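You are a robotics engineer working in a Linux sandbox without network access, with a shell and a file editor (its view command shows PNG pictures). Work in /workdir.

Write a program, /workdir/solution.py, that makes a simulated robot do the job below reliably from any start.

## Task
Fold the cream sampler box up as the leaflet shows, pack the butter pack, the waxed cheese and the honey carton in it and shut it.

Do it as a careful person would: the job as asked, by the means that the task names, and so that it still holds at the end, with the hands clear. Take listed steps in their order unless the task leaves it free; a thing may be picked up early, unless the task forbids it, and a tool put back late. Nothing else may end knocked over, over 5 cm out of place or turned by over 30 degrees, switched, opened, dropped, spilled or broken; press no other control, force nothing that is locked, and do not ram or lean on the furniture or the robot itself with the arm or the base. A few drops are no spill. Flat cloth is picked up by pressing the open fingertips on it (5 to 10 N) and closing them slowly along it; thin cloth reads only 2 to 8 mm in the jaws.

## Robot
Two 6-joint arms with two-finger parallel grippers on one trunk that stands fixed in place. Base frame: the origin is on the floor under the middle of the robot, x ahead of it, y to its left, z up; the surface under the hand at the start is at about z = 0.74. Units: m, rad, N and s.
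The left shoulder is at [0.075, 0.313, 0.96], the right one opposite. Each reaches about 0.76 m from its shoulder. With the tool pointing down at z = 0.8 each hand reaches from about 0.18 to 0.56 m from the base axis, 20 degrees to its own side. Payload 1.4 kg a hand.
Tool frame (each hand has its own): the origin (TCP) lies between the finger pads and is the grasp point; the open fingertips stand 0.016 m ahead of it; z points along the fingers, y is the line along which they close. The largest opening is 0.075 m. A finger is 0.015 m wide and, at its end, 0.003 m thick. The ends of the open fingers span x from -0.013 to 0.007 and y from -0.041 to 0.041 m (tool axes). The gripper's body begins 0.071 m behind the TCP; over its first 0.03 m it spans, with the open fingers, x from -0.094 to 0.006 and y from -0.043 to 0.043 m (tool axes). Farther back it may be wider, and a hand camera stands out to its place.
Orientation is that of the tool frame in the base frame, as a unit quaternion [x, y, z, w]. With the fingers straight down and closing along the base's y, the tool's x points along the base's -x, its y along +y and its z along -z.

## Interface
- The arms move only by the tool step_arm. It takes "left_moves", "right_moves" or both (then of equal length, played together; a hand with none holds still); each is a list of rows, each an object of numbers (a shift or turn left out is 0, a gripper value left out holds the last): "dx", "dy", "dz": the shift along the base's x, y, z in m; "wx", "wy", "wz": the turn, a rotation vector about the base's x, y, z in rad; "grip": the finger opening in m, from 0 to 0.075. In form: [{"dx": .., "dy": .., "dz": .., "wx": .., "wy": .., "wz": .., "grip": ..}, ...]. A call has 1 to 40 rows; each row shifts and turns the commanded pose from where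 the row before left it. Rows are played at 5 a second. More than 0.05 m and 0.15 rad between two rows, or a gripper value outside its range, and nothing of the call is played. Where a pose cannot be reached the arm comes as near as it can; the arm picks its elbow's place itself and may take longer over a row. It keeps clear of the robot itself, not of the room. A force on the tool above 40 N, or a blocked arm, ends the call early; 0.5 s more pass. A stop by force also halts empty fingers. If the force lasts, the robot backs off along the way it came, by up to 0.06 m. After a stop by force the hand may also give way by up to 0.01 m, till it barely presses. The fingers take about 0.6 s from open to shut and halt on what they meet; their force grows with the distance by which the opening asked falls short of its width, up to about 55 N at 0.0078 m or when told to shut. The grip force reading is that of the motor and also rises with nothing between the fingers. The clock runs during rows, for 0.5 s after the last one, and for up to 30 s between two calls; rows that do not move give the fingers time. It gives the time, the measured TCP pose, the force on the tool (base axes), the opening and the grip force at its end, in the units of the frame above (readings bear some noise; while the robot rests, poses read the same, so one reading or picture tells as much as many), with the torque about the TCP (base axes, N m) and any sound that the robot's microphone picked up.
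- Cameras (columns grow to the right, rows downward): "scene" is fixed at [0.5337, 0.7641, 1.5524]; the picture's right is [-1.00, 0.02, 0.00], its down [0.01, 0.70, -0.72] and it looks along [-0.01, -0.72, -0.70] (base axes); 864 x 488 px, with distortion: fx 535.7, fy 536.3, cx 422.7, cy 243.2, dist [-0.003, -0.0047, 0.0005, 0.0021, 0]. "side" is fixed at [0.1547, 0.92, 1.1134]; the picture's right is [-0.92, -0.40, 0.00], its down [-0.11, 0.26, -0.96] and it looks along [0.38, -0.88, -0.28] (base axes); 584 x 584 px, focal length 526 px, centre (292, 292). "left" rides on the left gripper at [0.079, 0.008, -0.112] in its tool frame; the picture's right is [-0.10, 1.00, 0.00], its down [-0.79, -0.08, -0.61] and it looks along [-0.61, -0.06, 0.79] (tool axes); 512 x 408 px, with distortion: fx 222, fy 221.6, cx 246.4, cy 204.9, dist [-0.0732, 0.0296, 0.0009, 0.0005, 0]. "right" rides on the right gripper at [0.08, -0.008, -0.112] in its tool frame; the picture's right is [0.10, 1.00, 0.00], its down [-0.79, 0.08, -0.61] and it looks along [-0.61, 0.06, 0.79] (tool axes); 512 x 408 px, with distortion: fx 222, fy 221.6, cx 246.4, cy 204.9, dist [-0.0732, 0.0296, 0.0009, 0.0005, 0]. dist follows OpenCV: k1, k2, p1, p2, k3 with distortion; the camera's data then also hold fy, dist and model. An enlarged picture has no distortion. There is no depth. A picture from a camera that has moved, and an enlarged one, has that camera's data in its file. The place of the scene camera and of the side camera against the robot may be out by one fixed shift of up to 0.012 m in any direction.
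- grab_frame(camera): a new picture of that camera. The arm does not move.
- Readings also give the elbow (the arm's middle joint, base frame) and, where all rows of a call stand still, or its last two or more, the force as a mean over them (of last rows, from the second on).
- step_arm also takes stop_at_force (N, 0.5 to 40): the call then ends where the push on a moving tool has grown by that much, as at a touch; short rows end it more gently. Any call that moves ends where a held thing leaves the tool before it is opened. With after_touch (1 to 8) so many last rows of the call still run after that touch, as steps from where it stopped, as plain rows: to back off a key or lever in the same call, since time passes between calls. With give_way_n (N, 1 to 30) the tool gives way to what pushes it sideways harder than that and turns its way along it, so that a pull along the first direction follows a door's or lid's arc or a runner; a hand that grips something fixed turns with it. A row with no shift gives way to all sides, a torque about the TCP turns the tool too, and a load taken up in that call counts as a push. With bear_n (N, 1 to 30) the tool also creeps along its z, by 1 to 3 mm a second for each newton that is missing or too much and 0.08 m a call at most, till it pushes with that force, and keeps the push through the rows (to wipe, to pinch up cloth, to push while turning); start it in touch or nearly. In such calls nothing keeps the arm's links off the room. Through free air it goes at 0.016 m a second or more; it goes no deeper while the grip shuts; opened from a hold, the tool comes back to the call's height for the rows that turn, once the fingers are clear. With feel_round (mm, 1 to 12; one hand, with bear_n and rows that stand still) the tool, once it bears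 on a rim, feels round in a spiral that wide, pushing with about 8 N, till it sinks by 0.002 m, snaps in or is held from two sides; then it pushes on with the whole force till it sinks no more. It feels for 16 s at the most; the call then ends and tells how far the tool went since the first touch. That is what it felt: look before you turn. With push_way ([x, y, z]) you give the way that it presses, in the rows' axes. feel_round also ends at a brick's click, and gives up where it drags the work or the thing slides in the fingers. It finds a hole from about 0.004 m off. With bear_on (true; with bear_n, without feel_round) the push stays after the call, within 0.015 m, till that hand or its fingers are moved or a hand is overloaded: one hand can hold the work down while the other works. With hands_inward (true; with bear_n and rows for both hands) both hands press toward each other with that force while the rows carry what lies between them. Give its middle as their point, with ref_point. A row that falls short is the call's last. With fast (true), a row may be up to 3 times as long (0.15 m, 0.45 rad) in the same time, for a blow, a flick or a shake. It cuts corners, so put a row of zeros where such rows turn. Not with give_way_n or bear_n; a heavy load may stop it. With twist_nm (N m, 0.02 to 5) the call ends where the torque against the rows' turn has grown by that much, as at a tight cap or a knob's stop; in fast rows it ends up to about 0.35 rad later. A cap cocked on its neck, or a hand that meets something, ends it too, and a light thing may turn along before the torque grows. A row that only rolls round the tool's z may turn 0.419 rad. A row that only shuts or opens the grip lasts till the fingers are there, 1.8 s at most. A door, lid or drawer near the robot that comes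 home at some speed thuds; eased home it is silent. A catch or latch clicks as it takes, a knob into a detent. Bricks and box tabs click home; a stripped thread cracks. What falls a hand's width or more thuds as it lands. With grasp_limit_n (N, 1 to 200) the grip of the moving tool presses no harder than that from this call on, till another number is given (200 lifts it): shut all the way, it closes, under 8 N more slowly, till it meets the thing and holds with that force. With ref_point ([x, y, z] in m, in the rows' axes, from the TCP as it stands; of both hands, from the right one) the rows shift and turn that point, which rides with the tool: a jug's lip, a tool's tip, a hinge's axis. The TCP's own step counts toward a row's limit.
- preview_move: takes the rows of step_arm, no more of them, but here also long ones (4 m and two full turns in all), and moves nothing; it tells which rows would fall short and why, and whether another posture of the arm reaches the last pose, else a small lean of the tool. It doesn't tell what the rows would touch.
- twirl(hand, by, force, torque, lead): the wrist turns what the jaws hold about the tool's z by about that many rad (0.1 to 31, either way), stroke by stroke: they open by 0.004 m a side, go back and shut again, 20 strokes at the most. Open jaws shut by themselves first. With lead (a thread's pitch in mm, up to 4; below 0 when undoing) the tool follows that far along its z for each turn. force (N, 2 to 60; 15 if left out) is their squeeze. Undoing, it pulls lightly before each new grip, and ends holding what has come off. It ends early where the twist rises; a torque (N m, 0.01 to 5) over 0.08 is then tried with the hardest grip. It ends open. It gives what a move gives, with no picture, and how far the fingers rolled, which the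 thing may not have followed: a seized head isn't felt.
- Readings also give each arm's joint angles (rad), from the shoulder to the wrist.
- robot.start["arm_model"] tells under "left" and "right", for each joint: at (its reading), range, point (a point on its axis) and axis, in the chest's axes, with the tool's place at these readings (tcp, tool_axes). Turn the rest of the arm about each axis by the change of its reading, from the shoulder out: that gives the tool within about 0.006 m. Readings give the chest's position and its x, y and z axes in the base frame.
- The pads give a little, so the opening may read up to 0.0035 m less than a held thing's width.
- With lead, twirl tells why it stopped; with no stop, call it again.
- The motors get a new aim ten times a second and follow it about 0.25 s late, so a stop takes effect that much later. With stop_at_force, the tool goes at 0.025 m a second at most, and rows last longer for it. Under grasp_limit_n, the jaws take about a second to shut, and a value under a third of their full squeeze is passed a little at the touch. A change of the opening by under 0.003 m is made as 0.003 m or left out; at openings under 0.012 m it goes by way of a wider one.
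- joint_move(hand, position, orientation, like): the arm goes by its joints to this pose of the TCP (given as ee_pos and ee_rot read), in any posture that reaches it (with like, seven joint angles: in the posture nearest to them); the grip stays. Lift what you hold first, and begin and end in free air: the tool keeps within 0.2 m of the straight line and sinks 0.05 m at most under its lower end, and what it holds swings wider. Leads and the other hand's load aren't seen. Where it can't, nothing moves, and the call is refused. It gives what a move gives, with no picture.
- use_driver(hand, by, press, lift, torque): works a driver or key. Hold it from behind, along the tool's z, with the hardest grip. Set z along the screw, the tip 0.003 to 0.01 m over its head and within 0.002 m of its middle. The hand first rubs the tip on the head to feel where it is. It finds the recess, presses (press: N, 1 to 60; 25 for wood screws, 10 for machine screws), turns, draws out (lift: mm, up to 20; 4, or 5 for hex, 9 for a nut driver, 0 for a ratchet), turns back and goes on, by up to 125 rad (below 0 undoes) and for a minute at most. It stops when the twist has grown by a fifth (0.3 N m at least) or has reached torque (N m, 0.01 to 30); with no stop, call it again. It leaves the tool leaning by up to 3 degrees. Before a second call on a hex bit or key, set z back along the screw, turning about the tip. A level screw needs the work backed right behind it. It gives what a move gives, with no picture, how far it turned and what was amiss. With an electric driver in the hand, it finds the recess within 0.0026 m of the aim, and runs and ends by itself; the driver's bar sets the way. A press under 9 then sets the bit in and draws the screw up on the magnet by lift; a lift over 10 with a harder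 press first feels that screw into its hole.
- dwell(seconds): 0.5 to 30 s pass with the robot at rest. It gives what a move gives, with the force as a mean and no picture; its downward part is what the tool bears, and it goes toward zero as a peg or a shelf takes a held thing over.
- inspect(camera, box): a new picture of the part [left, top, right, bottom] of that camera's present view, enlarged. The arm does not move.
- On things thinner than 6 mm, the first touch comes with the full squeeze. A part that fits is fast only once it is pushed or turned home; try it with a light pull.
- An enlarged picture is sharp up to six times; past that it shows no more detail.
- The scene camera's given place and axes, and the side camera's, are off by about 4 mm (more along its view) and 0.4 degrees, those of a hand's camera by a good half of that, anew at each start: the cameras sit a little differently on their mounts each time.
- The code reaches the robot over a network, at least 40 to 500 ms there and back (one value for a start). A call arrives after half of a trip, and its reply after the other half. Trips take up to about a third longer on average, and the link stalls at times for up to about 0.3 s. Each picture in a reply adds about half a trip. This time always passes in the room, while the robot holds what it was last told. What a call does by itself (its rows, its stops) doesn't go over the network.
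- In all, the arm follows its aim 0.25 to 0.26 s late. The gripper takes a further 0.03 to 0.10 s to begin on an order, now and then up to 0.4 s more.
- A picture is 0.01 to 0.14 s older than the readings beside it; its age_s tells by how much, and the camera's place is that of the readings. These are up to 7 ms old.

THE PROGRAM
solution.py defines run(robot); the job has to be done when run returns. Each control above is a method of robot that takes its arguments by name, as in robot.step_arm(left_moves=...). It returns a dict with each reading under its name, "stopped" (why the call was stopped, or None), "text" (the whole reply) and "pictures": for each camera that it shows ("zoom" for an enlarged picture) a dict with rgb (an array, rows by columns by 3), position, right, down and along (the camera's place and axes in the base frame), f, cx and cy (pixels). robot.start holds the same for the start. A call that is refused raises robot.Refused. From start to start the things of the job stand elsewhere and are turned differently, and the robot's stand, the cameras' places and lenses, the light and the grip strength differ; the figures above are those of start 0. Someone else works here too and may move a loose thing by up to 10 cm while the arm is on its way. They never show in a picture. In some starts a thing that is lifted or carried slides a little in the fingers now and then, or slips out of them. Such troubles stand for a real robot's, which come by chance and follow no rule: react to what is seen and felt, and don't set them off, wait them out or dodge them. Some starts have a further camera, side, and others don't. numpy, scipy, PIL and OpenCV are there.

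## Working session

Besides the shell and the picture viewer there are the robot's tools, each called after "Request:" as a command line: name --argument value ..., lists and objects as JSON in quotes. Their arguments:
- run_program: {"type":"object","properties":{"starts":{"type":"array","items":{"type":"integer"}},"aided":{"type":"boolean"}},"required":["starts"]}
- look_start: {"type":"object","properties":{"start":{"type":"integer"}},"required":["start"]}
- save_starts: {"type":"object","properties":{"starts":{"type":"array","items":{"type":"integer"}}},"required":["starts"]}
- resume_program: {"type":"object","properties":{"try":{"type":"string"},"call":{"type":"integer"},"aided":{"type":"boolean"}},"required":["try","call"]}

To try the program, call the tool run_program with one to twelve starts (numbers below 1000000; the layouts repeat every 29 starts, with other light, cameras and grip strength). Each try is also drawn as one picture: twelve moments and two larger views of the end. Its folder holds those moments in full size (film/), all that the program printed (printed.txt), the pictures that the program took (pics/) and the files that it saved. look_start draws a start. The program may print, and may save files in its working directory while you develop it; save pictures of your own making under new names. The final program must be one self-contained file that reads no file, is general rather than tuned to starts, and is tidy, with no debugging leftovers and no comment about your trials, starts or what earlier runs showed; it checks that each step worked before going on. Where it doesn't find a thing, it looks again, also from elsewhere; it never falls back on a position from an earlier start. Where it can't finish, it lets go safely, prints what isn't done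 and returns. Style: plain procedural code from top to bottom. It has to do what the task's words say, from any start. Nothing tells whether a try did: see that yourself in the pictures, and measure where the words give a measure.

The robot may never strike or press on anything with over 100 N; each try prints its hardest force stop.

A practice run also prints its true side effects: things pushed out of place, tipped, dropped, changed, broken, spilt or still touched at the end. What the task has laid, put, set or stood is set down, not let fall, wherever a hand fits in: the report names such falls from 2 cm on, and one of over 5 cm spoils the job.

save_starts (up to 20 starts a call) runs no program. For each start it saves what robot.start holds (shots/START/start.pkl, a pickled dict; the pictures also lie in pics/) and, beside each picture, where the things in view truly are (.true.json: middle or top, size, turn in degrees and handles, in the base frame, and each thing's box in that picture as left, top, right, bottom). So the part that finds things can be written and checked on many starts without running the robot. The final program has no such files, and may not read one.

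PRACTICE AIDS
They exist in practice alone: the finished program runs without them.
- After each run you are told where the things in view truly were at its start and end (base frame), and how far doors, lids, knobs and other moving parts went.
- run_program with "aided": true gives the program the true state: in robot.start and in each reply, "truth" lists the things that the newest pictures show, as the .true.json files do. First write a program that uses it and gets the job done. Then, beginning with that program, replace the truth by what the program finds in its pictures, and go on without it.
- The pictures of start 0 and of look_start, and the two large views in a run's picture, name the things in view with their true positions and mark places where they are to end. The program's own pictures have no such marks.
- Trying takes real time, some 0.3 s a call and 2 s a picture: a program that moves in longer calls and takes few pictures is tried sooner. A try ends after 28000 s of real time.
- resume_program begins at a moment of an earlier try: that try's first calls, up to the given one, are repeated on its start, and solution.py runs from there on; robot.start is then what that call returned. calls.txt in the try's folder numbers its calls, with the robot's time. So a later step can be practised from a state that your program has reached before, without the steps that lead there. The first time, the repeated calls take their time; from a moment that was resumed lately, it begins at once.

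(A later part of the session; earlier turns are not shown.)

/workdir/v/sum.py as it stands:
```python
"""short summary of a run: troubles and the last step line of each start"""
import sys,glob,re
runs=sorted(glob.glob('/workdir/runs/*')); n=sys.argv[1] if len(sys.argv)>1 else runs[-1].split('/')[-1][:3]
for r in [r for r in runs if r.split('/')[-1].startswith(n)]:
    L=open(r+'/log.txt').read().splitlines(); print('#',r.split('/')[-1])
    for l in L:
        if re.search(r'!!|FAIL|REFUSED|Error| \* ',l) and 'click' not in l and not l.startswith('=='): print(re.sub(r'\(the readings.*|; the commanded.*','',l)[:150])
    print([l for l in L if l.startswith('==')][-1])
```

Request:
run_program --starts '[1,5,6,7,9,10]' --aided true

```text
start 1: the program ran to its end; ended at 552 s after 266 calls; force stops 0; side effects: none; picture: runs/098_start1/film.png
truly, at the start (base frame, m): cream sampler box middle [0.407, 0.057, 0.741], turned 109.0 degrees; butter pack middle [0.435, 0.307, 0.756], turned -62.0 degrees; cream sampler box inside top [0.406, 0.056, 0.743], turned 109.0 degrees; waxed cheese middle [0.262, 0.276, 0.756], turned 175.0 degrees; honey carton middle [0.245, -0.26, 0.756], turned -163.0 degrees; cream sampler box lid middle [0.238, -0.002, 0.741], turned to -0.0 degrees (shut 90.0, open 0.0); cream sampler box back wall middle [0.32, 0.026, 0.741], turned to -0.0 degrees (shut 90.0, open 0.0); cream sampler box left lid wing middle [0.274, -0.113, 0.741], turned to 0.0 degrees (shut 90.0, open 0.0); cream sampler box right side middle [0.365, 0.177, 0.741], turned to 0.0 degrees (shut 90.0, open 0.0); cream sampler box left back ear middle [0.363, -0.093, 0.741], turned to 0.0 degrees (shut 90.0, open 0.0); cream sampler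 box right back ear middle [0.279, 0.146, 0.741], turned to 0.0 degrees (shut 90.0, open 0.0); cream sampler box lid flap middle [0.16, -0.03, 0.741], turned to 0.0 degrees (shut 90.0, open 0.0); cream sampler box right lid wing middle [0.197, 0.106, 0.741], turned to 0.0 degrees (shut 90.0, open 0.0); cream sampler box right front ear middle [0.452, 0.207, 0.741], turned to -0.0 degrees (shut 90.0, open 0.0); cream sampler box left side middle [0.449, -0.063, 0.741], turned to 0.0 degrees (shut 90.0, open 0.0); cream sampler box front wall middle [0.494, 0.087, 0.741], turned to -0.0 degrees (shut 90.0, open 0.0)
truly, at the end (base frame, m): cream sampler box middle [0.297, 0.021, 0.741], turned -90.0 degrees; butter pack middle [0.432, 0.424, 0.756], turned 0.0 degrees; cream sampler box inside top [0.299, 0.021, 0.743], turned -90.0 degrees; waxed cheese middle [0.291, 0.423, 0.756], turned 174.0 degrees; honey carton middle [0.299, -0.363, 0.756], turned -179.0 degrees; cream sampler box left side middle [0.297, 0.125, 0.767], turned to 83.6 degrees (shut 90.0, open 0.0); cream sampler box left front ear middle [0.205, 0.131, 0.766], turned to -10.5 degrees (shut 90.0, open 0.0); cream sampler box left back ear middle [0.389, 0.13, 0.766], turned to -10.5 degrees (shut 90.0, open 0.0); cream sampler box right side middle [0.297, -0.083, 0.767], turned to 85.5 degrees (shut 90.0, open 0.0); cream sampler box right front ear middle [0.204, -0.087, 0.767], turned to -9.5 degrees (shut 90.0, open 0.0); cream sampler box right back ear middle [0.388, -0.088, 0.767], turned to -9.5 degrees (shut 90.0, open 0.0); cream sampler box left lid wing middle [0.48, 0.136, 0.742], turned to 0.2 degrees (shut 90.0, open 0.0); cream sampler box right lid wing middle [0.479, -0.096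, 0.742], turned to 0.0 degrees (shut 90.0, open 0.0); cream sampler box front wall middle [0.205, 0.021, 0.742], turned to 0.2 degrees (shut 90.0, open 0.0); cream sampler box back wall middle [0.389, 0.021, 0.742], turned to 0.0 degrees (shut 90.0, open 0.0); cream sampler box wall top middle [0.176, 0.021, 0.742], turned to 0.4 degrees (shut 90.0, open 0.0)
truly, parts that move: cream sampler box lid turns from 90 (shut) to 0 (open) degrees: -0 at the start, -0.1 to -0 on the way, -0 at the end; cream sampler box back wall turns from 90 (shut) to 0 (open) degrees: -0 at the start, -0 to 0.1 on the way, 0 at the end; cream sampler box left lid wing turns from 90 (shut) to 0 (open) degrees: 0 at the start, 0 to 0.3 on the way, 0.2 at the end; cream sampler box right side turns from 90 (shut) to 0 (open) degrees: 0 at the start, 0 to 144.2 on the way, 85.5 at the end; cream sampler box left back ear turns from 90 (shut) to 0 (open) degrees: 0 at the start, -23.8 to 0.2 on the way, -10.5 at the end; cream sampler box right back ear turns from 90 (shut) to 0 (open) degrees: 0 at the start, -22.5 to 0.1 on the way, -9.5 at the end; cream sampler box lid flap turns from 90 (shut) to 0 (open) degrees: 0 at the start, 0 to 0.1 on the way, 0.1 at the end; cream sampler box right lid wing turns from 90 (shut) to 0 (open) degrees: 0 at the start, 0 to 0.2 on the way, 0 at the end

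start 5: the program ran to its end; ended at 1085 s after 584 calls; force stops 0; side effects: none; picture: runs/098_start5/film.png
truly, at the start (base frame, m): cream sampler box middle [0.435, 0.048, 0.741], turned -83.0 degrees; butter pack middle [0.511, 0.314, 0.756], turned -95.0 degrees; cream sampler box inside top [0.436, 0.048, 0.743], turned -83.0 degrees; waxed cheese middle [0.313, 0.253, 0.756], turned 55.0 degrees; honey carton middle [0.393, -0.238, 0.756], turned 93.0 degrees; cream sampler box inner wall middle [0.286, 0.029, 0.741], turned to -0.0 degrees (shut 90.0, open 0.0); cream sampler box wall top middle [0.315, 0.033, 0.741], turned to -0.0 degrees (shut 90.0, open 0.0); cream sampler box right front ear middle [0.359, -0.09, 0.741], turned to -0.0 degrees (shut 90.0, open 0.0); cream sampler box front wall middle [0.343, 0.036, 0.741], turned to -0.0 degrees (shut 90.0, open 0.0); cream sampler box left front ear middle [0.327, 0.162, 0.741], turned to -0.0 degrees (shut 90.0, open 0.0); cream sampler box left side middle [0.418, 0.174, 0.741], turned to 0.0 degrees (shut 90.0, open 0.0); cream sampler box right side middle [0.451, -0.078, 0.741], turned to 0.0 degrees (shut 90.0, open 0.0); cream sampler box left back ear middle [0.509, 0.186, 0.741], turned to 0.0 degrees (shut 90.0, open 0.0); cream sampler box right back ear middle [0.542, -0.066, 0.741], turned to 0.0 degrees (shut 90.0, open 0.0); cream sampler box back wall middle [0.526, 0.06, 0.741], turned to -0.0 degrees (shut 90.0, open 0.0); cream sampler box left lid wing middle [0.6, 0.187, 0.741], turned to 0.0 degrees (shut 90.0, open 0.0)
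truly, at the end (base frame, m): cream sampler box middle [0.365, -0.044, 0.741], turned -1.0 degrees; butter pack middle [0.363, -0.039, 0.759], turned -91.0 degrees; cream sampler box inside top [0.365, -0.042, 0.743], turned -1.0 degrees; waxed cheese middle [0.307, -0.039, 0.759], turned 55.0 degrees; honey carton middle [0.421, -0.042, 0.759], turned -91.0 degrees; cream sampler box lid middle [0.365, -0.037, 0.794], turned to 90.8 degrees (shut 90.0, open 0.0); cream sampler box back wall middle [0.366, 0.024, 0.767], turned to 87.6 degrees (shut 90.0, open 0.0); cream sampler box left back ear middle [0.293, 0.02, 0.767], turned to 91.4 degrees (shut 90.0, open 0.0); cream sampler box left lid wing middle [0.27, -0.039, 0.775], turned to 96.3 degrees (shut 90.0, open 0.0); cream sampler box right back ear middle [0.439, 0.018, 0.767], turned to 91.5 degrees (shut 90.0, open 0.0); cream sampler box left side middle [0.263, -0.042, 0.767], turned to 89.5 degrees (shut 90.0, open 0.0); cream sampler box wall top middle [0.364, -0.107, 0.793], turned to 88.8 degrees (shut 90.0, open 0.0); cream sampler box right lid wing middle [0.461, -0.042, 0.775], turned to 92.0 degrees (shut 90.0, open 0.0); cream sampler box lid flap middle [0.364, -0.099, 0.775], turned to 88.7 degrees (shut 90.0, open 0.0); cream sampler box inner wall middle [0.364, -0.103, 0.768], turned to 90.4 degrees (shut 90.0, open 0.0); cream sampler box right side middle [0.466, -0.045, 0.767], turned to 90.0 degrees (shut 90.0, open 0.0)
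truly, parts that move: cream sampler box inner wall turns from 90 (shut) to 0 (open) degrees: -0 at the start, -1.2 to 109 on the way, 90.4 at the end; cream sampler box wall top turns from 90 (shut) to 0 (open) degrees: -0 at the start, -0 to 107.9 on the way, 88.8 at the end; cream sampler box right front ear turns from 90 (shut) to 0 (open) degrees: -0 at the start, -19 to 149.4 on the way, 89.6 at the end; cream sampler box front wall turns from 90 (shut) to 0 (open) degrees: -0 at the start, -0.1 to 91.8 on the way, 89.4 at the end; cream sampler box left front ear turns from 90 (shut) to 0 (open) degrees: -0 at the start, -27.9 to 149.3 on the way, 89.6 at the end; cream sampler box left side turns from 90 (shut) to 0 (open) degrees: 0 at the start, 0 to 146.2 on the way, 89.5 at the end; cream sampler box right side turns from 90 (shut) to 0 (open) degrees: 0 at the start, 0 to 142.9 on the way, 90 at the end; cream sampler box left back ear turns from 90 (shut) to 0 (open) degrees: 0 at the start, -27.8 to 172 on the way, 91.4 at the end

start 6: the program ran to its end; ended at 1162 s after 573 calls; force stops 0; side effects: none; picture: runs/098_start6/film.png
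truly, at the start (base frame, m): cream sampler box middle [0.435, -0.013, 0.741], turned -128.0 degrees; butter pack middle [0.437, 0.241, 0.756], turned 82.0 degrees; cream sampler box inside top [0.437, -0.014, 0.743], turned -128.0 degrees; waxed cheese middle [0.351, 0.253, 0.756], turned -94.0 degrees; honey carton middle [0.563, -0.31, 0.756], turned -18.0 degrees; cream sampler box right front ear middle [0.284, -0.056, 0.741], turned to -0.0 degrees (shut 90.0, open 0.0); cream sampler box right side middle [0.357, -0.113, 0.741], turned to 0.0 degrees (shut 90.0, open 0.0); cream sampler box left front ear middle [0.441, 0.144, 0.741], turned to -0.0 degrees (shut 90.0, open 0.0); cream sampler box inner wall middle [0.318, 0.079, 0.741], turned to -0.0 degrees (shut 90.0, open 0.0); cream sampler box wall top middle [0.34, 0.062, 0.741], turned to -0.0 degrees (shut 90.0, open 0.0); cream sampler box front wall middle [0.363, 0.044, 0.741], turned to -0.0 degrees (shut 90.0, open 0.0); cream sampler box right back ear middle [0.43, -0.169, 0.741], turned to 0.0 degrees (shut 90.0, open 0.0); cream sampler box back wall middle [0.508, -0.069, 0.741], turned to -0.0 degrees (shut 90.0, open 0.0); cream sampler box left side middle [0.514, 0.088, 0.741], turned to 0.0 degrees (shut 90.0, open 0.0); cream sampler box right lid wing middle [0.508, -0.216, 0.741], turned to 0.0 degrees (shut 90.0, open 0.0); cream sampler box lid middle [0.577, -0.123, 0.741], turned to -0.0 degrees (shut 90.0, open 0.0)
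truly, at the end (base frame, m): cream sampler box middle [0.358, -0.049, 0.741], turned -2.0 degrees; butter pack middle [0.356, -0.042, 0.759], turned 88.0 degrees; cream sampler box inside top [0.358, -0.047, 0.743], turned -2.0 degrees; waxed cheese middle [0.3, -0.042, 0.759], turned -96.0 degrees; honey carton middle [0.415, -0.05, 0.759], turned 87.0 degrees; cream sampler box lid middle [0.358, -0.042, 0.793], turned to 91.5 degrees (shut 90.0, open 0.0); cream sampler box back wall middle [0.36, 0.019, 0.767], turned to 87.7 degrees (shut 90.0, open 0.0); cream sampler box left back ear middle [0.287, 0.016, 0.767], turned to 91.7 degrees (shut 90.0, open 0.0); cream sampler box left lid wing middle [0.263, -0.042, 0.774], turned to 95.8 degrees (shut 90.0, open 0.0); cream sampler box right back ear middle [0.433, 0.011, 0.767], turned to 92.0 degrees (shut 90.0, open 0.0); cream sampler box left side middle [0.256, -0.046, 0.767], turned to 89.2 degrees (shut 90.0, open 0.0); cream sampler box wall top middle [0.356, -0.112, 0.793], turned to 82.3 degrees (shut 90.0, open 0.0); cream sampler box right lid wing middle [0.453, -0.048, 0.775], turned to 96.9 degrees (shut 90.0, open 0.0); cream sampler box lid flap middle [0.356, -0.104, 0.773], turned to 88.1 degrees (shut 90.0, open 0.0); cream sampler box inner wall middle [0.356, -0.109, 0.768], turned to 96.8 degrees (shut 90.0, open 0.0); cream sampler box right side middle [0.46, -0.052, 0.767], turned to 89.8 degrees (shut 90.0, open 0.0)
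truly, parts that move: cream sampler box right front ear turns from 90 (shut) to 0 (open) degrees: -0 at the start, -19.6 to 149.5 on the way, 89.6 at the end; cream sampler box right side turns from 90 (shut) to 0 (open) degrees: 0 at the start, 0 to 143.2 on the way, 89.8 at the end; cream sampler box left front ear turns from 90 (shut) to 0 (open) degrees: -0 at the start, -27.9 to 149.5 on the way, 89.6 at the end; cream sampler box inner wall turns from 90 (shut) to 0 (open) degrees: -0 at the start, -0.8 to 108.9 on the way, 96.8 at the end; cream sampler box wall top turns from 90 (shut) to 0 (open) degrees: -0 at the start, -0 to 105.1 on the way, 82.3 at the end; cream sampler box front wall turns from 90 (shut) to 0 (open) degrees: -0 at the start, -0.4 to 90.8 on the way, 89.5 at the end; cream sampler box right back ear turns from 90 (shut) to 0 (open) degrees: 0 at the start, -19.6 to 172 on the way, 92 at the end; cream sampler box back wall turns from 90 (shut) to 0 (open) degrees: -0 at the start, -3.1 to 90.6 on the way, 87.7 at the end

start 7: the program ran to its end; ended at 1086 s after 594 calls; force stops 0; side effects: none; picture: runs/098_start7/film.png
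truly, at the start (base frame, m): cream sampler box middle [0.281, -0.149, 0.741], turned -111.0 degrees; butter pack middle [0.498, 0.126, 0.756], turned 145.0 degrees; cream sampler box inside top [0.283, -0.15, 0.743], turned -111.0 degrees; waxed cheese middle [0.404, 0.102, 0.756], turned 7.0 degrees; honey carton middle [0.433, -0.482, 0.756], turned 174.0 degrees; cream sampler box right back ear middle [0.32, -0.301, 0.741], turned to 0.0 degrees (shut 90.0, open 0.0); cream sampler box right side middle [0.235, -0.267, 0.741], turned to 0.0 degrees (shut 90.0, open 0.0); cream sampler box back wall middle [0.367, -0.183, 0.741], turned to -0.0 degrees (shut 90.0, open 0.0); cream sampler box right lid wing middle [0.409, -0.323, 0.741], turned to 0.0 degrees (shut 90.0, open 0.0); cream sampler box right front ear middle [0.149, -0.233, 0.741], turned to -0.0 degrees (shut 90.0, open 0.0); cream sampler box lid middle [0.448, -0.214, 0.741], turned to -0.0 degrees (shut 90.0, open 0.0); cream sampler box front wall middle [0.196, -0.115, 0.741], turned to -0.0 degrees (shut 90.0, open 0.0); cream sampler box wall top middle [0.169, -0.105, 0.741], turned to -0.0 degrees (shut 90.0, open 0.0); cream sampler box inner wall middle [0.142, -0.094, 0.741], turned to -0.0 degrees (shut 90.0, open 0.0); cream sampler box lid flap middle [0.525, -0.245, 0.741], turned to 0.0 degrees (shut 90.0, open 0.0); cream sampler box left back ear middle [0.413, -0.064, 0.741], turned to 0.0 degrees (shut 90.0, open 0.0)
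truly, at the end (base frame, m): cream sampler box middle [0.363, -0.053, 0.741], turned -2.0 degrees; butter pack middle [0.362, -0.047, 0.759], turned -92.0 degrees; cream sampler box inside top [0.363, -0.051, 0.743], turned -2.0 degrees; waxed cheese middle [0.302, -0.045, 0.759], turned 5.0 degrees; honey carton middle [0.426, -0.052, 0.759], turned -3.0 degrees; cream sampler box lid middle [0.364, -0.046, 0.791], turned to 93.6 degrees (shut 90.0, open 0.0); cream sampler box back wall middle [0.366, 0.015, 0.767], turned to 87.6 degrees (shut 90.0, open 0.0); cream sampler box left back ear middle [0.292, 0.013, 0.767], turned to 89.5 degrees (shut 90.0, open 0.0); cream sampler box right back ear middle [0.438, 0.008, 0.767], turned to 89.5 degrees (shut 90.0, open 0.0); cream sampler box left lid wing middle [0.267, -0.045, 0.772], turned to 90.6 degrees (shut 90.0, open 0.0); cream sampler box left side middle [0.262, -0.049, 0.767], turned to 89.5 degrees (shut 90.0, open 0.0); cream sampler box wall top middle [0.361, -0.116, 0.793], turned to 90.3 degrees (shut 90.0, open 0.0); cream sampler box right lid wing middle [0.46, -0.052, 0.772], turned to 92.6 degrees (shut 90.0, open 0.0); cream sampler box lid flap middle [0.361, -0.108, 0.769], turned to 86.1 degrees (shut 90.0, open 0.0); cream sampler box right side middle [0.465, -0.056, 0.767], turned to 90.0 degrees (shut 90.0, open 0.0); cream sampler box inner wall middle [0.361, -0.113, 0.767], turned to 88.9 degrees (shut 90.0, open 0.0)
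truly, parts that move: cream sampler box right back ear turns from 90 (shut) to 0 (open) degrees: 0 at the start, -21.4 to 172 on the way, 89.5 at the end; cream sampler box right side turns from 90 (shut) to 0 (open) degrees: 0 at the start, 0 to 143.8 on the way, 90 at the end; cream sampler box back wall turns from 90 (shut) to 0 (open) degrees: -0 at the start, -8.2 to 90.6 on the way, 87.6 at the end; cream sampler box right lid wing turns from 90 (shut) to 0 (open) degrees: 0 at the start, 0 to 164.7 on the way, 92.6 at the end; cream sampler box right front ear turns from 90 (shut) to 0 (open) degrees: -0 at the start, -21.4 to 150.1 on the way, 89.6 at the end; cream sampler box lid turns from 90 (shut) to 0 (open) degrees: -0 at the start, -0.3 to 93.6 on the way, 93.6 at the end; cream sampler box front wall turns from 90 (shut) to 0 (open) degrees: -0 at the start, -0.1 to 91.8 on the way, 89.4 at the end; cream sampler box wall top turns from 90 (shut) to 0 (open) degrees: -0 at the start, -0 to 108 on the way, 90.3 at the end

start 9: the program ran to its end; ended at 1283 s after 604 calls; force stops 0; side effects: none; picture: runs/098_start9/film.png
truly, at the start (base frame, m): cream sampler box middle [0.476, 0.022, 0.741], turned 70.0 degrees; butter pack middle [0.454, 0.217, 0.756], turned 170.0 degrees; cream sampler box inside top [0.474, 0.022, 0.743], turned 70.0 degrees; waxed cheese middle [0.455, 0.35, 0.756], turned 151.0 degrees; honey carton middle [0.439, -0.248, 0.756], turned 25.0 degrees; cream sampler box left back ear middle [0.347, -0.067, 0.741], turned to 0.0 degrees (shut 90.0, open 0.0); cream sampler box right lid wing middle [0.344, 0.192, 0.741], turned to 0.0 degrees (shut 90.0, open 0.0); cream sampler box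 left lid wing middle [0.265, -0.026, 0.741], turned to 0.0 degrees (shut 90.0, open 0.0); cream sampler box left side middle [0.433, -0.098, 0.741], turned to 0.0 degrees (shut 90.0, open 0.0); cream sampler box right back ear middle [0.433, 0.172, 0.741], turned to 0.0 degrees (shut 90.0, open 0.0); cream sampler box lid middle [0.307, 0.082, 0.741], turned to -0.0 degrees (shut 90.0, open 0.0); cream sampler box back wall middle [0.389, 0.053, 0.741], turned to -0.0 degrees (shut 90.0, open 0.0); cream sampler box lid flap middle [0.23, 0.11, 0.741], turned to 0.0 degrees (shut 90.0, open 0.0); cream sampler box left front ear middle [0.52, -0.129, 0.741], turned to -0.0 degrees (shut 90.0, open 0.0); cream sampler box right side middle [0.519, 0.141, 0.741], turned to 0.0 degrees (shut 90.0, open 0.0); cream sampler box front wall middle [0.563, -0.01, 0.741], turned to -0.0 degrees (shut 90.0, open 0.0)
truly, at the end (base frame, m): cream sampler box middle [0.374, -0.051, 0.741], turned -1.0 degrees; butter pack middle [0.371, -0.045, 0.759], turned -92.0 degrees; cream sampler box inside top [0.374, -0.049, 0.743], turned -1.0 degrees; waxed cheese middle [0.314, -0.044, 0.759], turned 143.0 degrees; honey carton middle [0.434, -0.048, 0.759], turned 178.0 degrees; cream sampler box lid middle [0.374, -0.044, 0.794], turned to 91.1 degrees (shut 90.0, open 0.0); cream sampler box back wall middle [0.376, 0.017, 0.767], turned to 87.6 degrees (shut 90.0, open 0.0); cream sampler box left back ear middle [0.302, 0.013, 0.767], turned to 91.1 degrees (shut 90.0, open 0.0); cream sampler box left lid wing middle [0.279, -0.045, 0.775], turned to 96.5 degrees (shut 90.0, open 0.0); cream sampler box right back ear middle [0.449, 0.01, 0.767], turned to 91.1 degrees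 (shut 90.0, open 0.0); cream sampler box left side middle [0.272, -0.048, 0.767], turned to 89.3 degrees (shut 90.0, open 0.0); cream sampler box wall top middle [0.372, -0.115, 0.792], turned to 91.2 degrees (shut 90.0, open 0.0); cream sampler box right lid wing middle [0.47, -0.05, 0.775], turned to 92.5 degrees (shut 90.0, open 0.0); cream sampler box lid flap middle [0.373, -0.106, 0.774], turned to 88.4 degrees (shut 90.0, open 0.0); cream sampler box right side middle [0.476, -0.054, 0.767], turned to 89.8 degrees (shut 90.0, open 0.0); cream sampler box inner wall middle [0.372, -0.111, 0.767], turned to 88.0 degrees (shut 90.0, open 0.0)
truly, parts that move: cream sampler box left back ear turns from 90 (shut) to 0 (open) degrees: 0 at the start, -22.4 to 172.1 on the way, 91.1 at the end; cream sampler box right lid wing turns from 90 (shut) to 0 (open) degrees: 0 at the start, 0 to 161.7 on the way, 92.5 at the end; cream sampler box left lid wing turns from 90 (shut) to 0 (open) degrees: 0 at the start, 0 to 168.5 on the way, 96.5 at the end; cream sampler box left side turns from 90 (shut) to 0 (open) degrees: 0 at the start, 0 to 144.2 on the way, 89.3 at the end; cream sampler box right back ear turns from 90 (shut) to 0 (open) degrees: 0 at the start, -11.2 to 172 on the way, 91.1 at the end; cream sampler box lid turns from 90 (shut) to 0 (open) degrees: -0 at the start, -0.5 to 91.1 on the way, 91.1 at the end; cream sampler box back wall turns from 90 (shut) to 0 (open) degrees: -0 at the start, -7.8 to 90.6 on the way, 87.6 at the end; cream sampler box lid flap turns from 90 (shut) to 0 (open) degrees: 0 at the start, 0 to 106.5 on the way, 88.4 at the end

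start 10: the program ran to its end; ended at 1070 s after 545 calls; force stops 0; side effects: none; picture: runs/098_start10/film.png
truly, at the start (base frame, m): cream sampler box middle [0.417, -0.028, 0.741], turned -74.0 degrees; butter pack middle [0.497, 0.183, 0.756], turned -40.0 degrees; cream sampler box inside top [0.419, -0.027, 0.743], turned -74.0 degrees; waxed cheese middle [0.256, 0.146, 0.756], turned -89.0 degrees; honey carton middle [0.335, -0.352, 0.756], turned -9.0 degrees; cream sampler box left front ear middle [0.293, 0.069, 0.741], turned to -0.0 degrees (shut 90.0, open 0.0); cream sampler box left side middle [0.382, 0.094, 0.741], turned to 0.0 degrees (shut 90.0, open 0.0); cream sampler box inner wall middle [0.273, -0.069, 0.741], turned to -0.0 degrees (shut 90.0, open 0.0); cream sampler box wall top middle [0.301, -0.061, 0.741], turned to -0.0 degrees (shut 90.0, open 0.0); cream sampler box front wall middle [0.328, -0.053, 0.741], turned to -0.0 degrees (shut 90.0, open 0.0); cream sampler box right front ear middle [0.363, -0.175, 0.741], turned to -0.0 degrees (shut 90.0, open 0.0); cream sampler box left back ear middle [0.471, 0.119, 0.741], turned to 0.0 degrees (shut 90.0, open 0.0); cream sampler box right side middle [0.452, -0.15, 0.741], turned to 0.0 degrees (shut 90.0, open 0.0); cream sampler box back wall middle [0.506, -0.003, 0.741], turned to -0.0 degrees (shut 90.0, open 0.0); cream sampler box left lid wing middle [0.561, 0.134, 0.741], turned to 0.0 degrees (shut 90.0, open 0.0); cream sampler box right back ear middle [0.54, -0.125, 0.741], turned to 0.0 degrees (shut 90.0, open 0.0)
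truly, at the end (base frame, m): cream sampler box middle [0.368, -0.047, 0.741], turned -1.0 degrees; butter pack middle [0.367, -0.041, 0.759], turned 89.0 degrees; cream sampler box inside top [0.368, -0.046, 0.743], turned -1.0 degrees; waxed cheese middle [0.307, -0.041, 0.759], turned -96.0 degrees; honey carton middle [0.424, -0.043, 0.759], turned 179.0 degrees; cream sampler box lid middle [0.368, -0.041, 0.791], turned to 92.9 degrees (shut 90.0, open 0.0); cream sampler box back wall middle [0.369, 0.02, 0.767], turned to 88.2 degrees (shut 90.0, open 0.0); cream sampler box left back ear middle [0.295, 0.015, 0.767], turned to 94.4 degrees (shut 90.0, open 0.0); cream sampler box right back ear middle [0.442, 0.013, 0.767], turned to 94.7 degrees (shut 90.0, open 0.0); cream sampler box left lid wing middle [0.272, -0.042, 0.772], turned to 94.9 degrees (shut 90.0, open 0.0); cream sampler box left side middle [0.266, -0.046, 0.767], turned to 89.5 degrees (shut 90.0, open 0.0); cream sampler box wall top middle [0.367, -0.111, 0.793], turned to 87.2 degrees (shut 90.0, open 0.0); cream sampler box right lid wing middle [0.463, -0.045, 0.772], turned to 94.2 degrees (shut 90.0, open 0.0); cream sampler box lid flap middle [0.367, -0.103, 0.769], turned to 86.9 degrees (shut 90.0, open 0.0); cream sampler box right side middle [0.469, -0.049, 0.767], turned to 89.5 degrees (shut 90.0, open 0.0); cream sampler box inner wall middle [0.367, -0.107, 0.768], turned to 92.0 degrees (shut 90.0, open 0.0)
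truly, parts that move: cream sampler box left front ear turns from 90 (shut) to 0 (open) degrees: -0 at the start, -19.8 to 149.4 on the way, 89.6 at the end; cream sampler box left side turns from 90 (shut) to 0 (open) degrees: 0 at the start, 0 to 143.2 on the way, 89.5 at the end; cream sampler box inner wall turns from 90 (shut) to 0 (open) degrees: -0 at the start, -0.5 to 110.3 on the way, 92 at the end; cream sampler box wall top turns from 90 (shut) to 0 (open) degrees: -0 at the start, -0 to 98.3 on the way, 87.2 at the end; cream sampler box front wall turns from 90 (shut) to 0 (open) degrees: -0 at the start, -0.1 to 91.9 on the way, 89.4 at the end; cream sampler box right front ear turns from 90 (shut) to 0 (open) degrees: -0 at the start, -24.5 to 149.5 on the way, 89.6 at the end; cream sampler box left back ear turns from 90 (shut) to 0 (open) degrees: 0 at the start, -19.8 to 172 on the way, 94.4 at the end; cream sampler box right side turns from 90 (shut) to 0 (open) degrees: 0 at the start, 0 to 144.9 on the way, 89.5 at the end
```

```bash
cd /workdir; python v/sum.py
```

```text
# 098_start1
  231 * hold_down:996 left hand out of reach, approached as far as the arm can row 5 (row 5: the arm would meet the robot's body; short by 0.007 m and
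  231 !! fold_back_ear: row 5 (row 5: the arm would meet the robot's body; short by 0.007 m and 0.017 rad)
  241 * hold_down:996 left hand out of reach, approached as far as the arm can row 4 (row 4: the arm would meet the robot's body; short by 0.012 m and
  241 !! fold_back_ear: row 4 (row 4: the arm would meet the robot's body; short by 0.012 m and 0.035 rad)
  251 * hold_down:996 left hand out of reach, approached as far as the arm can row 5 (row 5: the arm would meet the robot's body; short by 0.013 m and
  251 !! fold_back_ear: row 5 (row 5: the arm would meet the robot's body; short by 0.013 m and 0.052 rad)
  261 * hold_down:996 left hand out of reach, approached as far as the arm can row 5 (row 5: the arm would meet the robot's body; short by 0.013 m and
  261 !! fold_back_ear: row 5 (row 5: the arm would meet the robot's body; short by 0.013 m and 0.052 rad)
== 6 the right back ear FAILED n=266 t=552 cpu=1 [297.  21.   0.] Rs=86 Lbe=-10 Rbe=-10 Rfe=-10 Ls=84 Lfe=-10 
# 098_start10
  318 * bear:1047 stopped stopped in row 2 (right hand): the held thing left the tool
== 21 shutting the box ok n=545 t=1069 cpu=1 [368. -47.  89.] Lfe=90 Ls=90 iw=92 wt=87 fw=89 Rfe=90 Lbe=94 Rs=90 bw=88 Lw=95 Rbe=95 lid=93 Rw=94 fl=87  but[ 6.   1.1 19. ] wax[ 4.9 61.1 19. ] hon[  5.  -55.9  19. ]
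# 098_start5
== 21 shutting the box ok n=584 t=1084 cpu=1 [365. -44.  89.] iw=90 wt=89 Rfe=90 fw=89 Lfe=90 Ls=90 Rs=90 Lbe=91 Rbe=92 bw=88 Lw=96 lid=91 Rw=92 fl=89  but[ 5.   2.1 19. ] wax[ 4.  58.1 19. ] hon[  3. -56.  19.]
# 098_start6
== 21 shutting the box ok n=573 t=1161 cpu=1 [358. -49.  88.] Rfe=90 Rs=90 Lfe=90 iw=97 wt=82 fw=90 Rbe=92 bw=88 Ls=89 Rw=97 lid=92 Lbe=92 fl=88 Lw=96  but[ 6.9  2.2 19. ] wax[ 5.  58.2 19. ] hon[  1. -57.  19.]
# 098_start7
  292 !! fold_front: the inner wall is not in the fingers
== 21 shutting the box ok n=594 t=1085 cpu=1 [363. -53.  88.] Rbe=90 Rs=90 bw=88 Rw=93 Rfe=90 lid=94 fw=89 wt=90 iw=89 fl=86 Lbe=90 Lfe=90 Ls=90 Lw=91  but[ 6.   1.2 19. ] wax[ 5.9 61.2 19. ] hon[  3.2 -62.9  19. ]
# 098_start9
  312 !! fold_front: the wall top stands at 3 degrees
== 21 shutting the box ok n=604 t=1282 cpu=1 [374. -51.  89.] Lbe=91 Rw=92 Lw=96 Ls=89 Rbe=91 lid=91 bw=88 fl=88 Lfe=90 Rs=90 fw=89 wt=91 Rfe=90 iw=88  but[ 5.9  3.1 19. ] wax[ 6.  60.1 19. ] hon[  4.  -59.9  19. ]
```

```bash
cd /workdir; grep -h "near" runs/098*/log.txt runs/094*/log.txt | tr '\n' ';'; echo; grep "== 2 \|gauge" runs/098_start1/log.txt | cut -c1-200; python v/sh.py 098_start6 t click_tabs seat_tabs| cut -c1-130; for s in 7 9 5; do python v/sh.py 098_start$s t prise_up raise_front | tail -n +13 | cut -c1-150; done; grep -h "wt=" runs/098_start7/log.txt | head -5 | cut -c1-150
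```

```text
  near 144.0 far 630.0;  near 177.0 far 702.0;  near 228.0 far 759.0;  near 279.0 far 744.0;  near 141.0 far 639.0;  near 219.0 far 687.0;  near 264.0 far 813.0;  near 144.0 far 681.0;  near 213.0 far 777.0;  near 177.0 far 705.0;  near 186.0 far 684.0;  near 288.0 far 798.0;
  35 cal [1.4 1.  1.  0.9 1.2 1.2 1.7 2.7] gauge [-1.7 -5.7 -0.4]
== 2 laying the box square ok n=120 t=241 cpu=2 [302.   9.   1.]  
  146 cal [1.5 1.2 1.9 2.3 2.5 1.6 1.6 1.  1.6 2.  1.6 2.7 3.8 2.6 2.5 2.6] gauge [ 1.2 -4.1 -0.8]
# 098_start6
344 seat_tabs:1190 R[-61.2 0.4 17.] e[-1.3 -0.4 0.5] F[0.5 -2.3 3.5] w8.4/50N box [0.4 -0.] 0 Rs=88 iw=109 wt=71
346 seat_tabs:1192 R[-60.7 -0.1 17.4] e[-1.8 0.1 0.1] F[-0.6 -0.7 15.5] w8.4/50N box [0.4 -0.] 0
347 seat_tabs:1194 R[-60.6 -0.2 16.5] e[-1.9 0.2 1.] F[-0.7 -0. 16.] w9.0/16N box [0.4 -0.] 0 iw=100 wt=80
348 seat_tabs:1194 R[-60.7 -0.5 14.6] e[-1.8 0.5 2.9] F[-1.1 -0.3 14.1] w9.2/11N box [0.4 -0.] 0
349 seat_tabs:1194 R[-60.9 -0.7 6.9] e[-1.6 0.7 10.6] F[0.4 -0.8 7.8] w9.5/6N box [0.4 -0.] 0 iw=98 wt=83
350 seat_tabs:1195 R[-64.2 4.6 8.8] e[1.7 -4.6 8.7] F[-0.8 0.2 -1.4] w15.3 box [0.4 -0.] 0
351 seat_tabs:1196 R[-62.8 1.9 98.2] e[0.3 -1.9 3.3] F[-1. 1.2 -1.9] w30.4 box [0.4 -0.] 0
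356 click_tabs:1201 R[-53.8 0.1 77.] e[-2.7 -0.1 -3.5] F[-0.4 -0.6 0.5] w0.0 box [-0.6 -2.3] 0
357 click_tabs:1202 R[-71.9 8.4 5.5] e[16.4 -8.4 50.] F[1.2 0.4 1.4] w0.0 box [-24.6 -2.2] 0
358 click_tabs:1203 R[-57. 0.6 98.7] e[0.5 -0.6 2.8] F[2.7 -4.3 -1.5] w0.0 box [-24.6 -2.2] 0
156 prise_up:1016 L[1.6 86.6 59.3] e[0.3 -1.6 3.7] F[1. -1.2 -1.2] w74.9 box [2.3 -4.7] 0
277 prise_up:1003 R[-180.6 27.5 16.8] e[0.1 2.5 -4.8] F[-0.5 -0.4 1.3] w74.6 box [0.3 0.7] 0
278 prise_up:1004 R[-164.4 29.6 0.1] e[-5.1 0.4 -0.1] F[-0.5 0.9 -0.3] w74.6 box [6.3 0.9] -1 fw=0
279 prise_up:1007 R[-92. 27.5 2.3] e[2.6 2.1 0.7] F[3.1 -0.7 22.4] w73.9 box [6.3 0.9] -1
280 prise_up:1008 R[-95.6 28.5 1.9] e[6.2 1.1 1.1] F[1. -0.3 20.] w71.3/14N box [5.3 0.8] -1
281 prise_up:1015 R[-95.2 31. 3.] e[5.8 -1.3 -0.] F[-0.7 -0.6 11.7] w55.2 box [6.3 0.9] -1 wt=4
282 prise_up:1016 R[-103.3 29.4 62.5] e[-1.1 0.3 0.5] F[3.1 -3.4 -1.3] w74.9 box [6.3 0.9] -1
289 raise_front:1136 R[-191.6 1.9 34.4] e[0.1 -1.9 -2.9] F[0.8 1.7 0.9] w39.6 box [0.6 0.] 0
290 raise_front:1137 R[-164.3 -2.5 0.8] e[17.8 2.5 3.7] F[-13.9 -0.3 1.7] w39.8 box [4.7 -0.8] 1 wt=2 iw=-2
291 raise_front:1138 R[-138.2 1.2 19.8] e[-1.1 -1.2 1.5] F[-0.7 -0.2 -0.7] w0.0 box [7.7 -0.6] 2 wt=5 iw=-0
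307 prise_up:1003 R[-180.3 28.2 14.1] e[-0.2 1.8 -2.1] F[-0.5 2. 1.1] w74.9 box [-0.5 0.3] 0
308 prise_up:1004 R[-165.1 30.5 -1.9] e[-4.4 -0.5 1.9] F[-0.2 0.7 0.1] w74.9 box [7.5 -0.5] -1
309 prise_up:1007 R[-91.9 27.9 2.6] e[1.8 2.5 0.4] F[4.4 2.1 23.2] w74.4 box [7.5 -0.5] -1
310 prise_up:1008 R[-96.7 28.5 2.2] e[6.6 2. 0.8] F[-0.1 0.6 22.5] w72.5/16N box [7.5 -0.5] -1
311 prise_up:1015 R[-96.1 31.9 3.] e[6.1 -1.4 0.] F[-4.3 1.6 15.1] w55.7 box [12.5 -1.4] -1 wt=12
312 prise_up:1016 R[-105.1 28. 60.6] e[0.1 2.4 2.4] F[1.6 -1.6 -0.5] w74.6 box [12.5 -1.4] -1
319 raise_front:1136 R[-193.6 -0.7 33.1] e[2.1 0.7 -1.6] F[0.4 1.2 1.3] w39.8 box [0.7 0.5] 0
320 raise_front:1137 R[-146.5 0.8 2.2] e[-0. -0.8 2.3] F[-1.3 -0.2 -1.3] w39.8 box [0.7 0.5] 0 fw=2 wt=14 iw=2
321 raise_front:1138 R[-135.4 0.6 22.7] e[-3.9 -0.6 -1.4] F[-0.3 1. 0.6] w2.2/60N box [-0.3 -0.5] 0 fw=8 wt=26 iw=9
323 raise_front:1145 R[-63.3 2.6 76.3] e[4.6 -2.6 5.1] F[-2.9 1.4 -2.2] w1.9/60N box [-0.3 0.5] 0 Rs=82 Rfe=88 fw=83 wt=20 iw=4 Lfe=88 Ls=80
324 raise_front:1146 R[-118.9 -0.6 62.1] e[-0.1 0.6 -0.4] F[0.6 -0.7 0.4] w14.4 box [-0.3 0.5] 0 Rfe=80 fw=41 wt=14 iw=2 Lfe=79
185 prise_up:1016 L[6.6 86.7 60.8] e[-2.6 -0.6 2.2] F[-1.5 1.8 -1.] w74.5 box [3.7 -5.2] 0
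303 prise_up:1003 R[-180. 25.9 7.6] e[-0.5 4.1 4.4] F[-0.1 -0.5 1.7] w74.9 box [0.2 -0.8] 0
304 prise_up:1004 R[-166.9 30.3 -3.5] e[-2.6 -0.3 3.5] F[-0.2 -0.7 0.3] w74.9 box [3.2 -0.7] 0 fw=0
305 prise_up:1007 R[-93.1 28.2 -1.4] e[1.3 2.1 4.4] F[6.4 1.7 17.6] w74.2 box [3.2 -0.7] 0
306 prise_up:1008 R[-99.3 28.5 -1.6] e[7.5 1.7 4.6] F[-0.8 0.8 18.6] w69.1/13N box [3.2 -0.7] 0
307 prise_up:1015 R[-98. 29.6 1.5] e[6.1 0.7 1.5] F[-5.1 1.9 12.6] w55.1 box [4.2 -0.7] 0
308 prise_up:1016 R[-108.8 29.3 59.9] e[1.9 0.9 3.1] F[0.8 -1.1 -0.2] w74.9 box [4.2 -0.7] 0
325 prise_up:1003 R[-181.9 28.6 17.9] e[1.4 1.4 -5.9] F[0.8 -0.9 2.] w74.9 box [0.2 -1.5] 0
326 prise_up:1004 R[-164.1 29.5 -1.5] e[-5.4 0.5 1.5] F[-0.6 0.9 -0.8] w74.9 box [6.2 -1.3] -1
327 prise_up:1007 R[-91.6 28.3 -1.2] e[2.5 1.1 4.2] F[2.5 -0.3 17.7] w74.5 box [6.2 -1.3] -1
328 prise_up:1008 R[-95.9 29. -1.4] e[6.8 0.5 4.4] F[0.1 -0.6 19.] w71.3/12N box [5.2 -1.4] -1
329 prise_up:1015 R[-96.7 30.1 2.4] e[7.6 -0.6 0.6] F[-5.6 3.4 14.6] w57.2 box [6.2 -1.3] -1 wt=6
330 prise_up:1016 R[-106.5 29.6 58.8] e[2.4 -0.1 4.2] F[3.2 -1.6 -1.2] w74.9 box [6.2 -1.3] -1
337 raise_front:1136 R[-193.5 1. 34.5] e[2. -1. -3.] F[0.1 1.1 1.7] w40.0 box [-0. -1.6] 0
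338 raise_front:1137 R[-147.6 -0.1 2.] e[1.1 0.1 2.5] F[-2. -1.8 -0.1] w40.0 box [-0. -1.6] 0 fw=4 wt=10 iw=2
339 raise_front:1138 R[-136.3 -1.4 23.6] e[-3. 1.4 -2.3] F[-0.1 -2.2 -0.4] w2.2/53N box [-0. -1.6] 0 fw=10 wt=22 iw=11
341 raise_front:1145 R[-61. 1.2 76.4] e[2.3 -1.2 5.] F[-3. 0.3 -1.5] w2.2/53N box [-0. -1.6] 0 Ls=80 Lfe=89 Rs=81 fw=86 wt=15 Rfe=89 iw=5
342 raise_front:1146 R[-119.7 -0.9 61.4] e[0.6 0.9 0.3] F[0.8 0.5 -0.6] w13.7 box [-0. -1.6] 0 Lfe=80 fw=44 wt=9 Rfe=80 iw=2
158 prise_up:1016 L[0.8 93.1 59.9] e[-1.3 -1.1 3.1] F[0.2 -1.4 -1.8] w74.9 box [0.9 -0.9] 0
277 prise_up:1003 R[-181.2 26.3 12.8] e[0.7 3.7 -0.8] F[0.8 0.9 1.] w74.9 box [1.1 -3.1] 1
278 prise_up:1004 R[-165.3 28.4 -1.5] e[-4.2 1.6 1.5] F[-0.5 -1.6 -0.2] w74.9 box [9.1 -3.8] 1
279 prise_up:1007 R[-94.7 25.5 -0.7] e[4.5 2.8 3.7] F[2.5 1.9 19.5] w74.9 box [9.1 -3.8] 1
280 prise_up:1008 R[-97.8 26.4 -0.6] e[7.5 2. 3.6] F[0.7 0.6 18.2] w70.6/12N box [8.1 -3.9] 1
281 prise_up:1015 R[-97.8 28.1 2.4] e[7.5 0.3 0.6] F[-4.4 3.9 13.1] w58.3 box [10.1 -3.8] 0 wt=6
282 prise_up:1016 R[-106.5 27. 61.2] e[1.3 1.4 1.8] F[0.3 -0.1 -1.1] w74.9 box [10.1 -3.8] 0
289 raise_front:1136 R[-192.7 -0.7 32.5] e[1.2 0.7 -1.] F[0.6 1.2 1.] w40.1 box [0.8 -2.5] 0
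290 raise_front:1137 R[-147.7 0.9 1.7] e[1.2 -0.9 2.8] F[-1.6 -1.3 -2.5] w40.1 box [0.8 -2.5] 0 iw=2 wt=10 fw=3
291 raise_front:1138 R[-135.4 0.5 23.6] e[-3.9 -0.5 -2.3] F[0.5 1.4 2.3] w2.2/50N box [0.8 -2.5] 0 iw=11 wt=21 fw=10
293 raise_front:1145 R[-61.6 2. 75.6] e[2.9 -2. 5.8] F[-3.4 2. -2.3] w2.2/50N box [-0.2 -2.5] 0 iw=5 wt=14 Rfe=89 fw=87 Lfe=89 Ls=81 Rs=81
294 raise_front:1146 R[-119.7 -0.3 60.7] e[0.7 0.3 1.] F[1.5 -0.2 -0.3] w14.4 box [-0.2 -2.5] 1 iw=2 wt=9 Rfe=80 fw=44 Lfe=80
  275 box l ok 0.96/333 [358.5 -51.5 447.8] err [ 0.6 -0.3 -0.5] wt=4/0
  286 box l ok 0.97/335 [357.9 -45.8 447.1] err [ 0.  -0.6 -0.2] wt=6/4
  305 box l ok 0.97/327 [359.2 -39.7 448.9] err [ 0.4  0.5 -0.4] wt=10/5
  316 box l ok 0.96/328 [360.4 -27.8 448.4] err [-0.5 -0.7  0.1] wt=18/12
  374 box r ok 0.89/204 [359.6 -28.8 448.6] err [-1.2 -0.6  0.3] fw=88/90 wt=70/84 Lfe=78/90 Rfe=82/90
```

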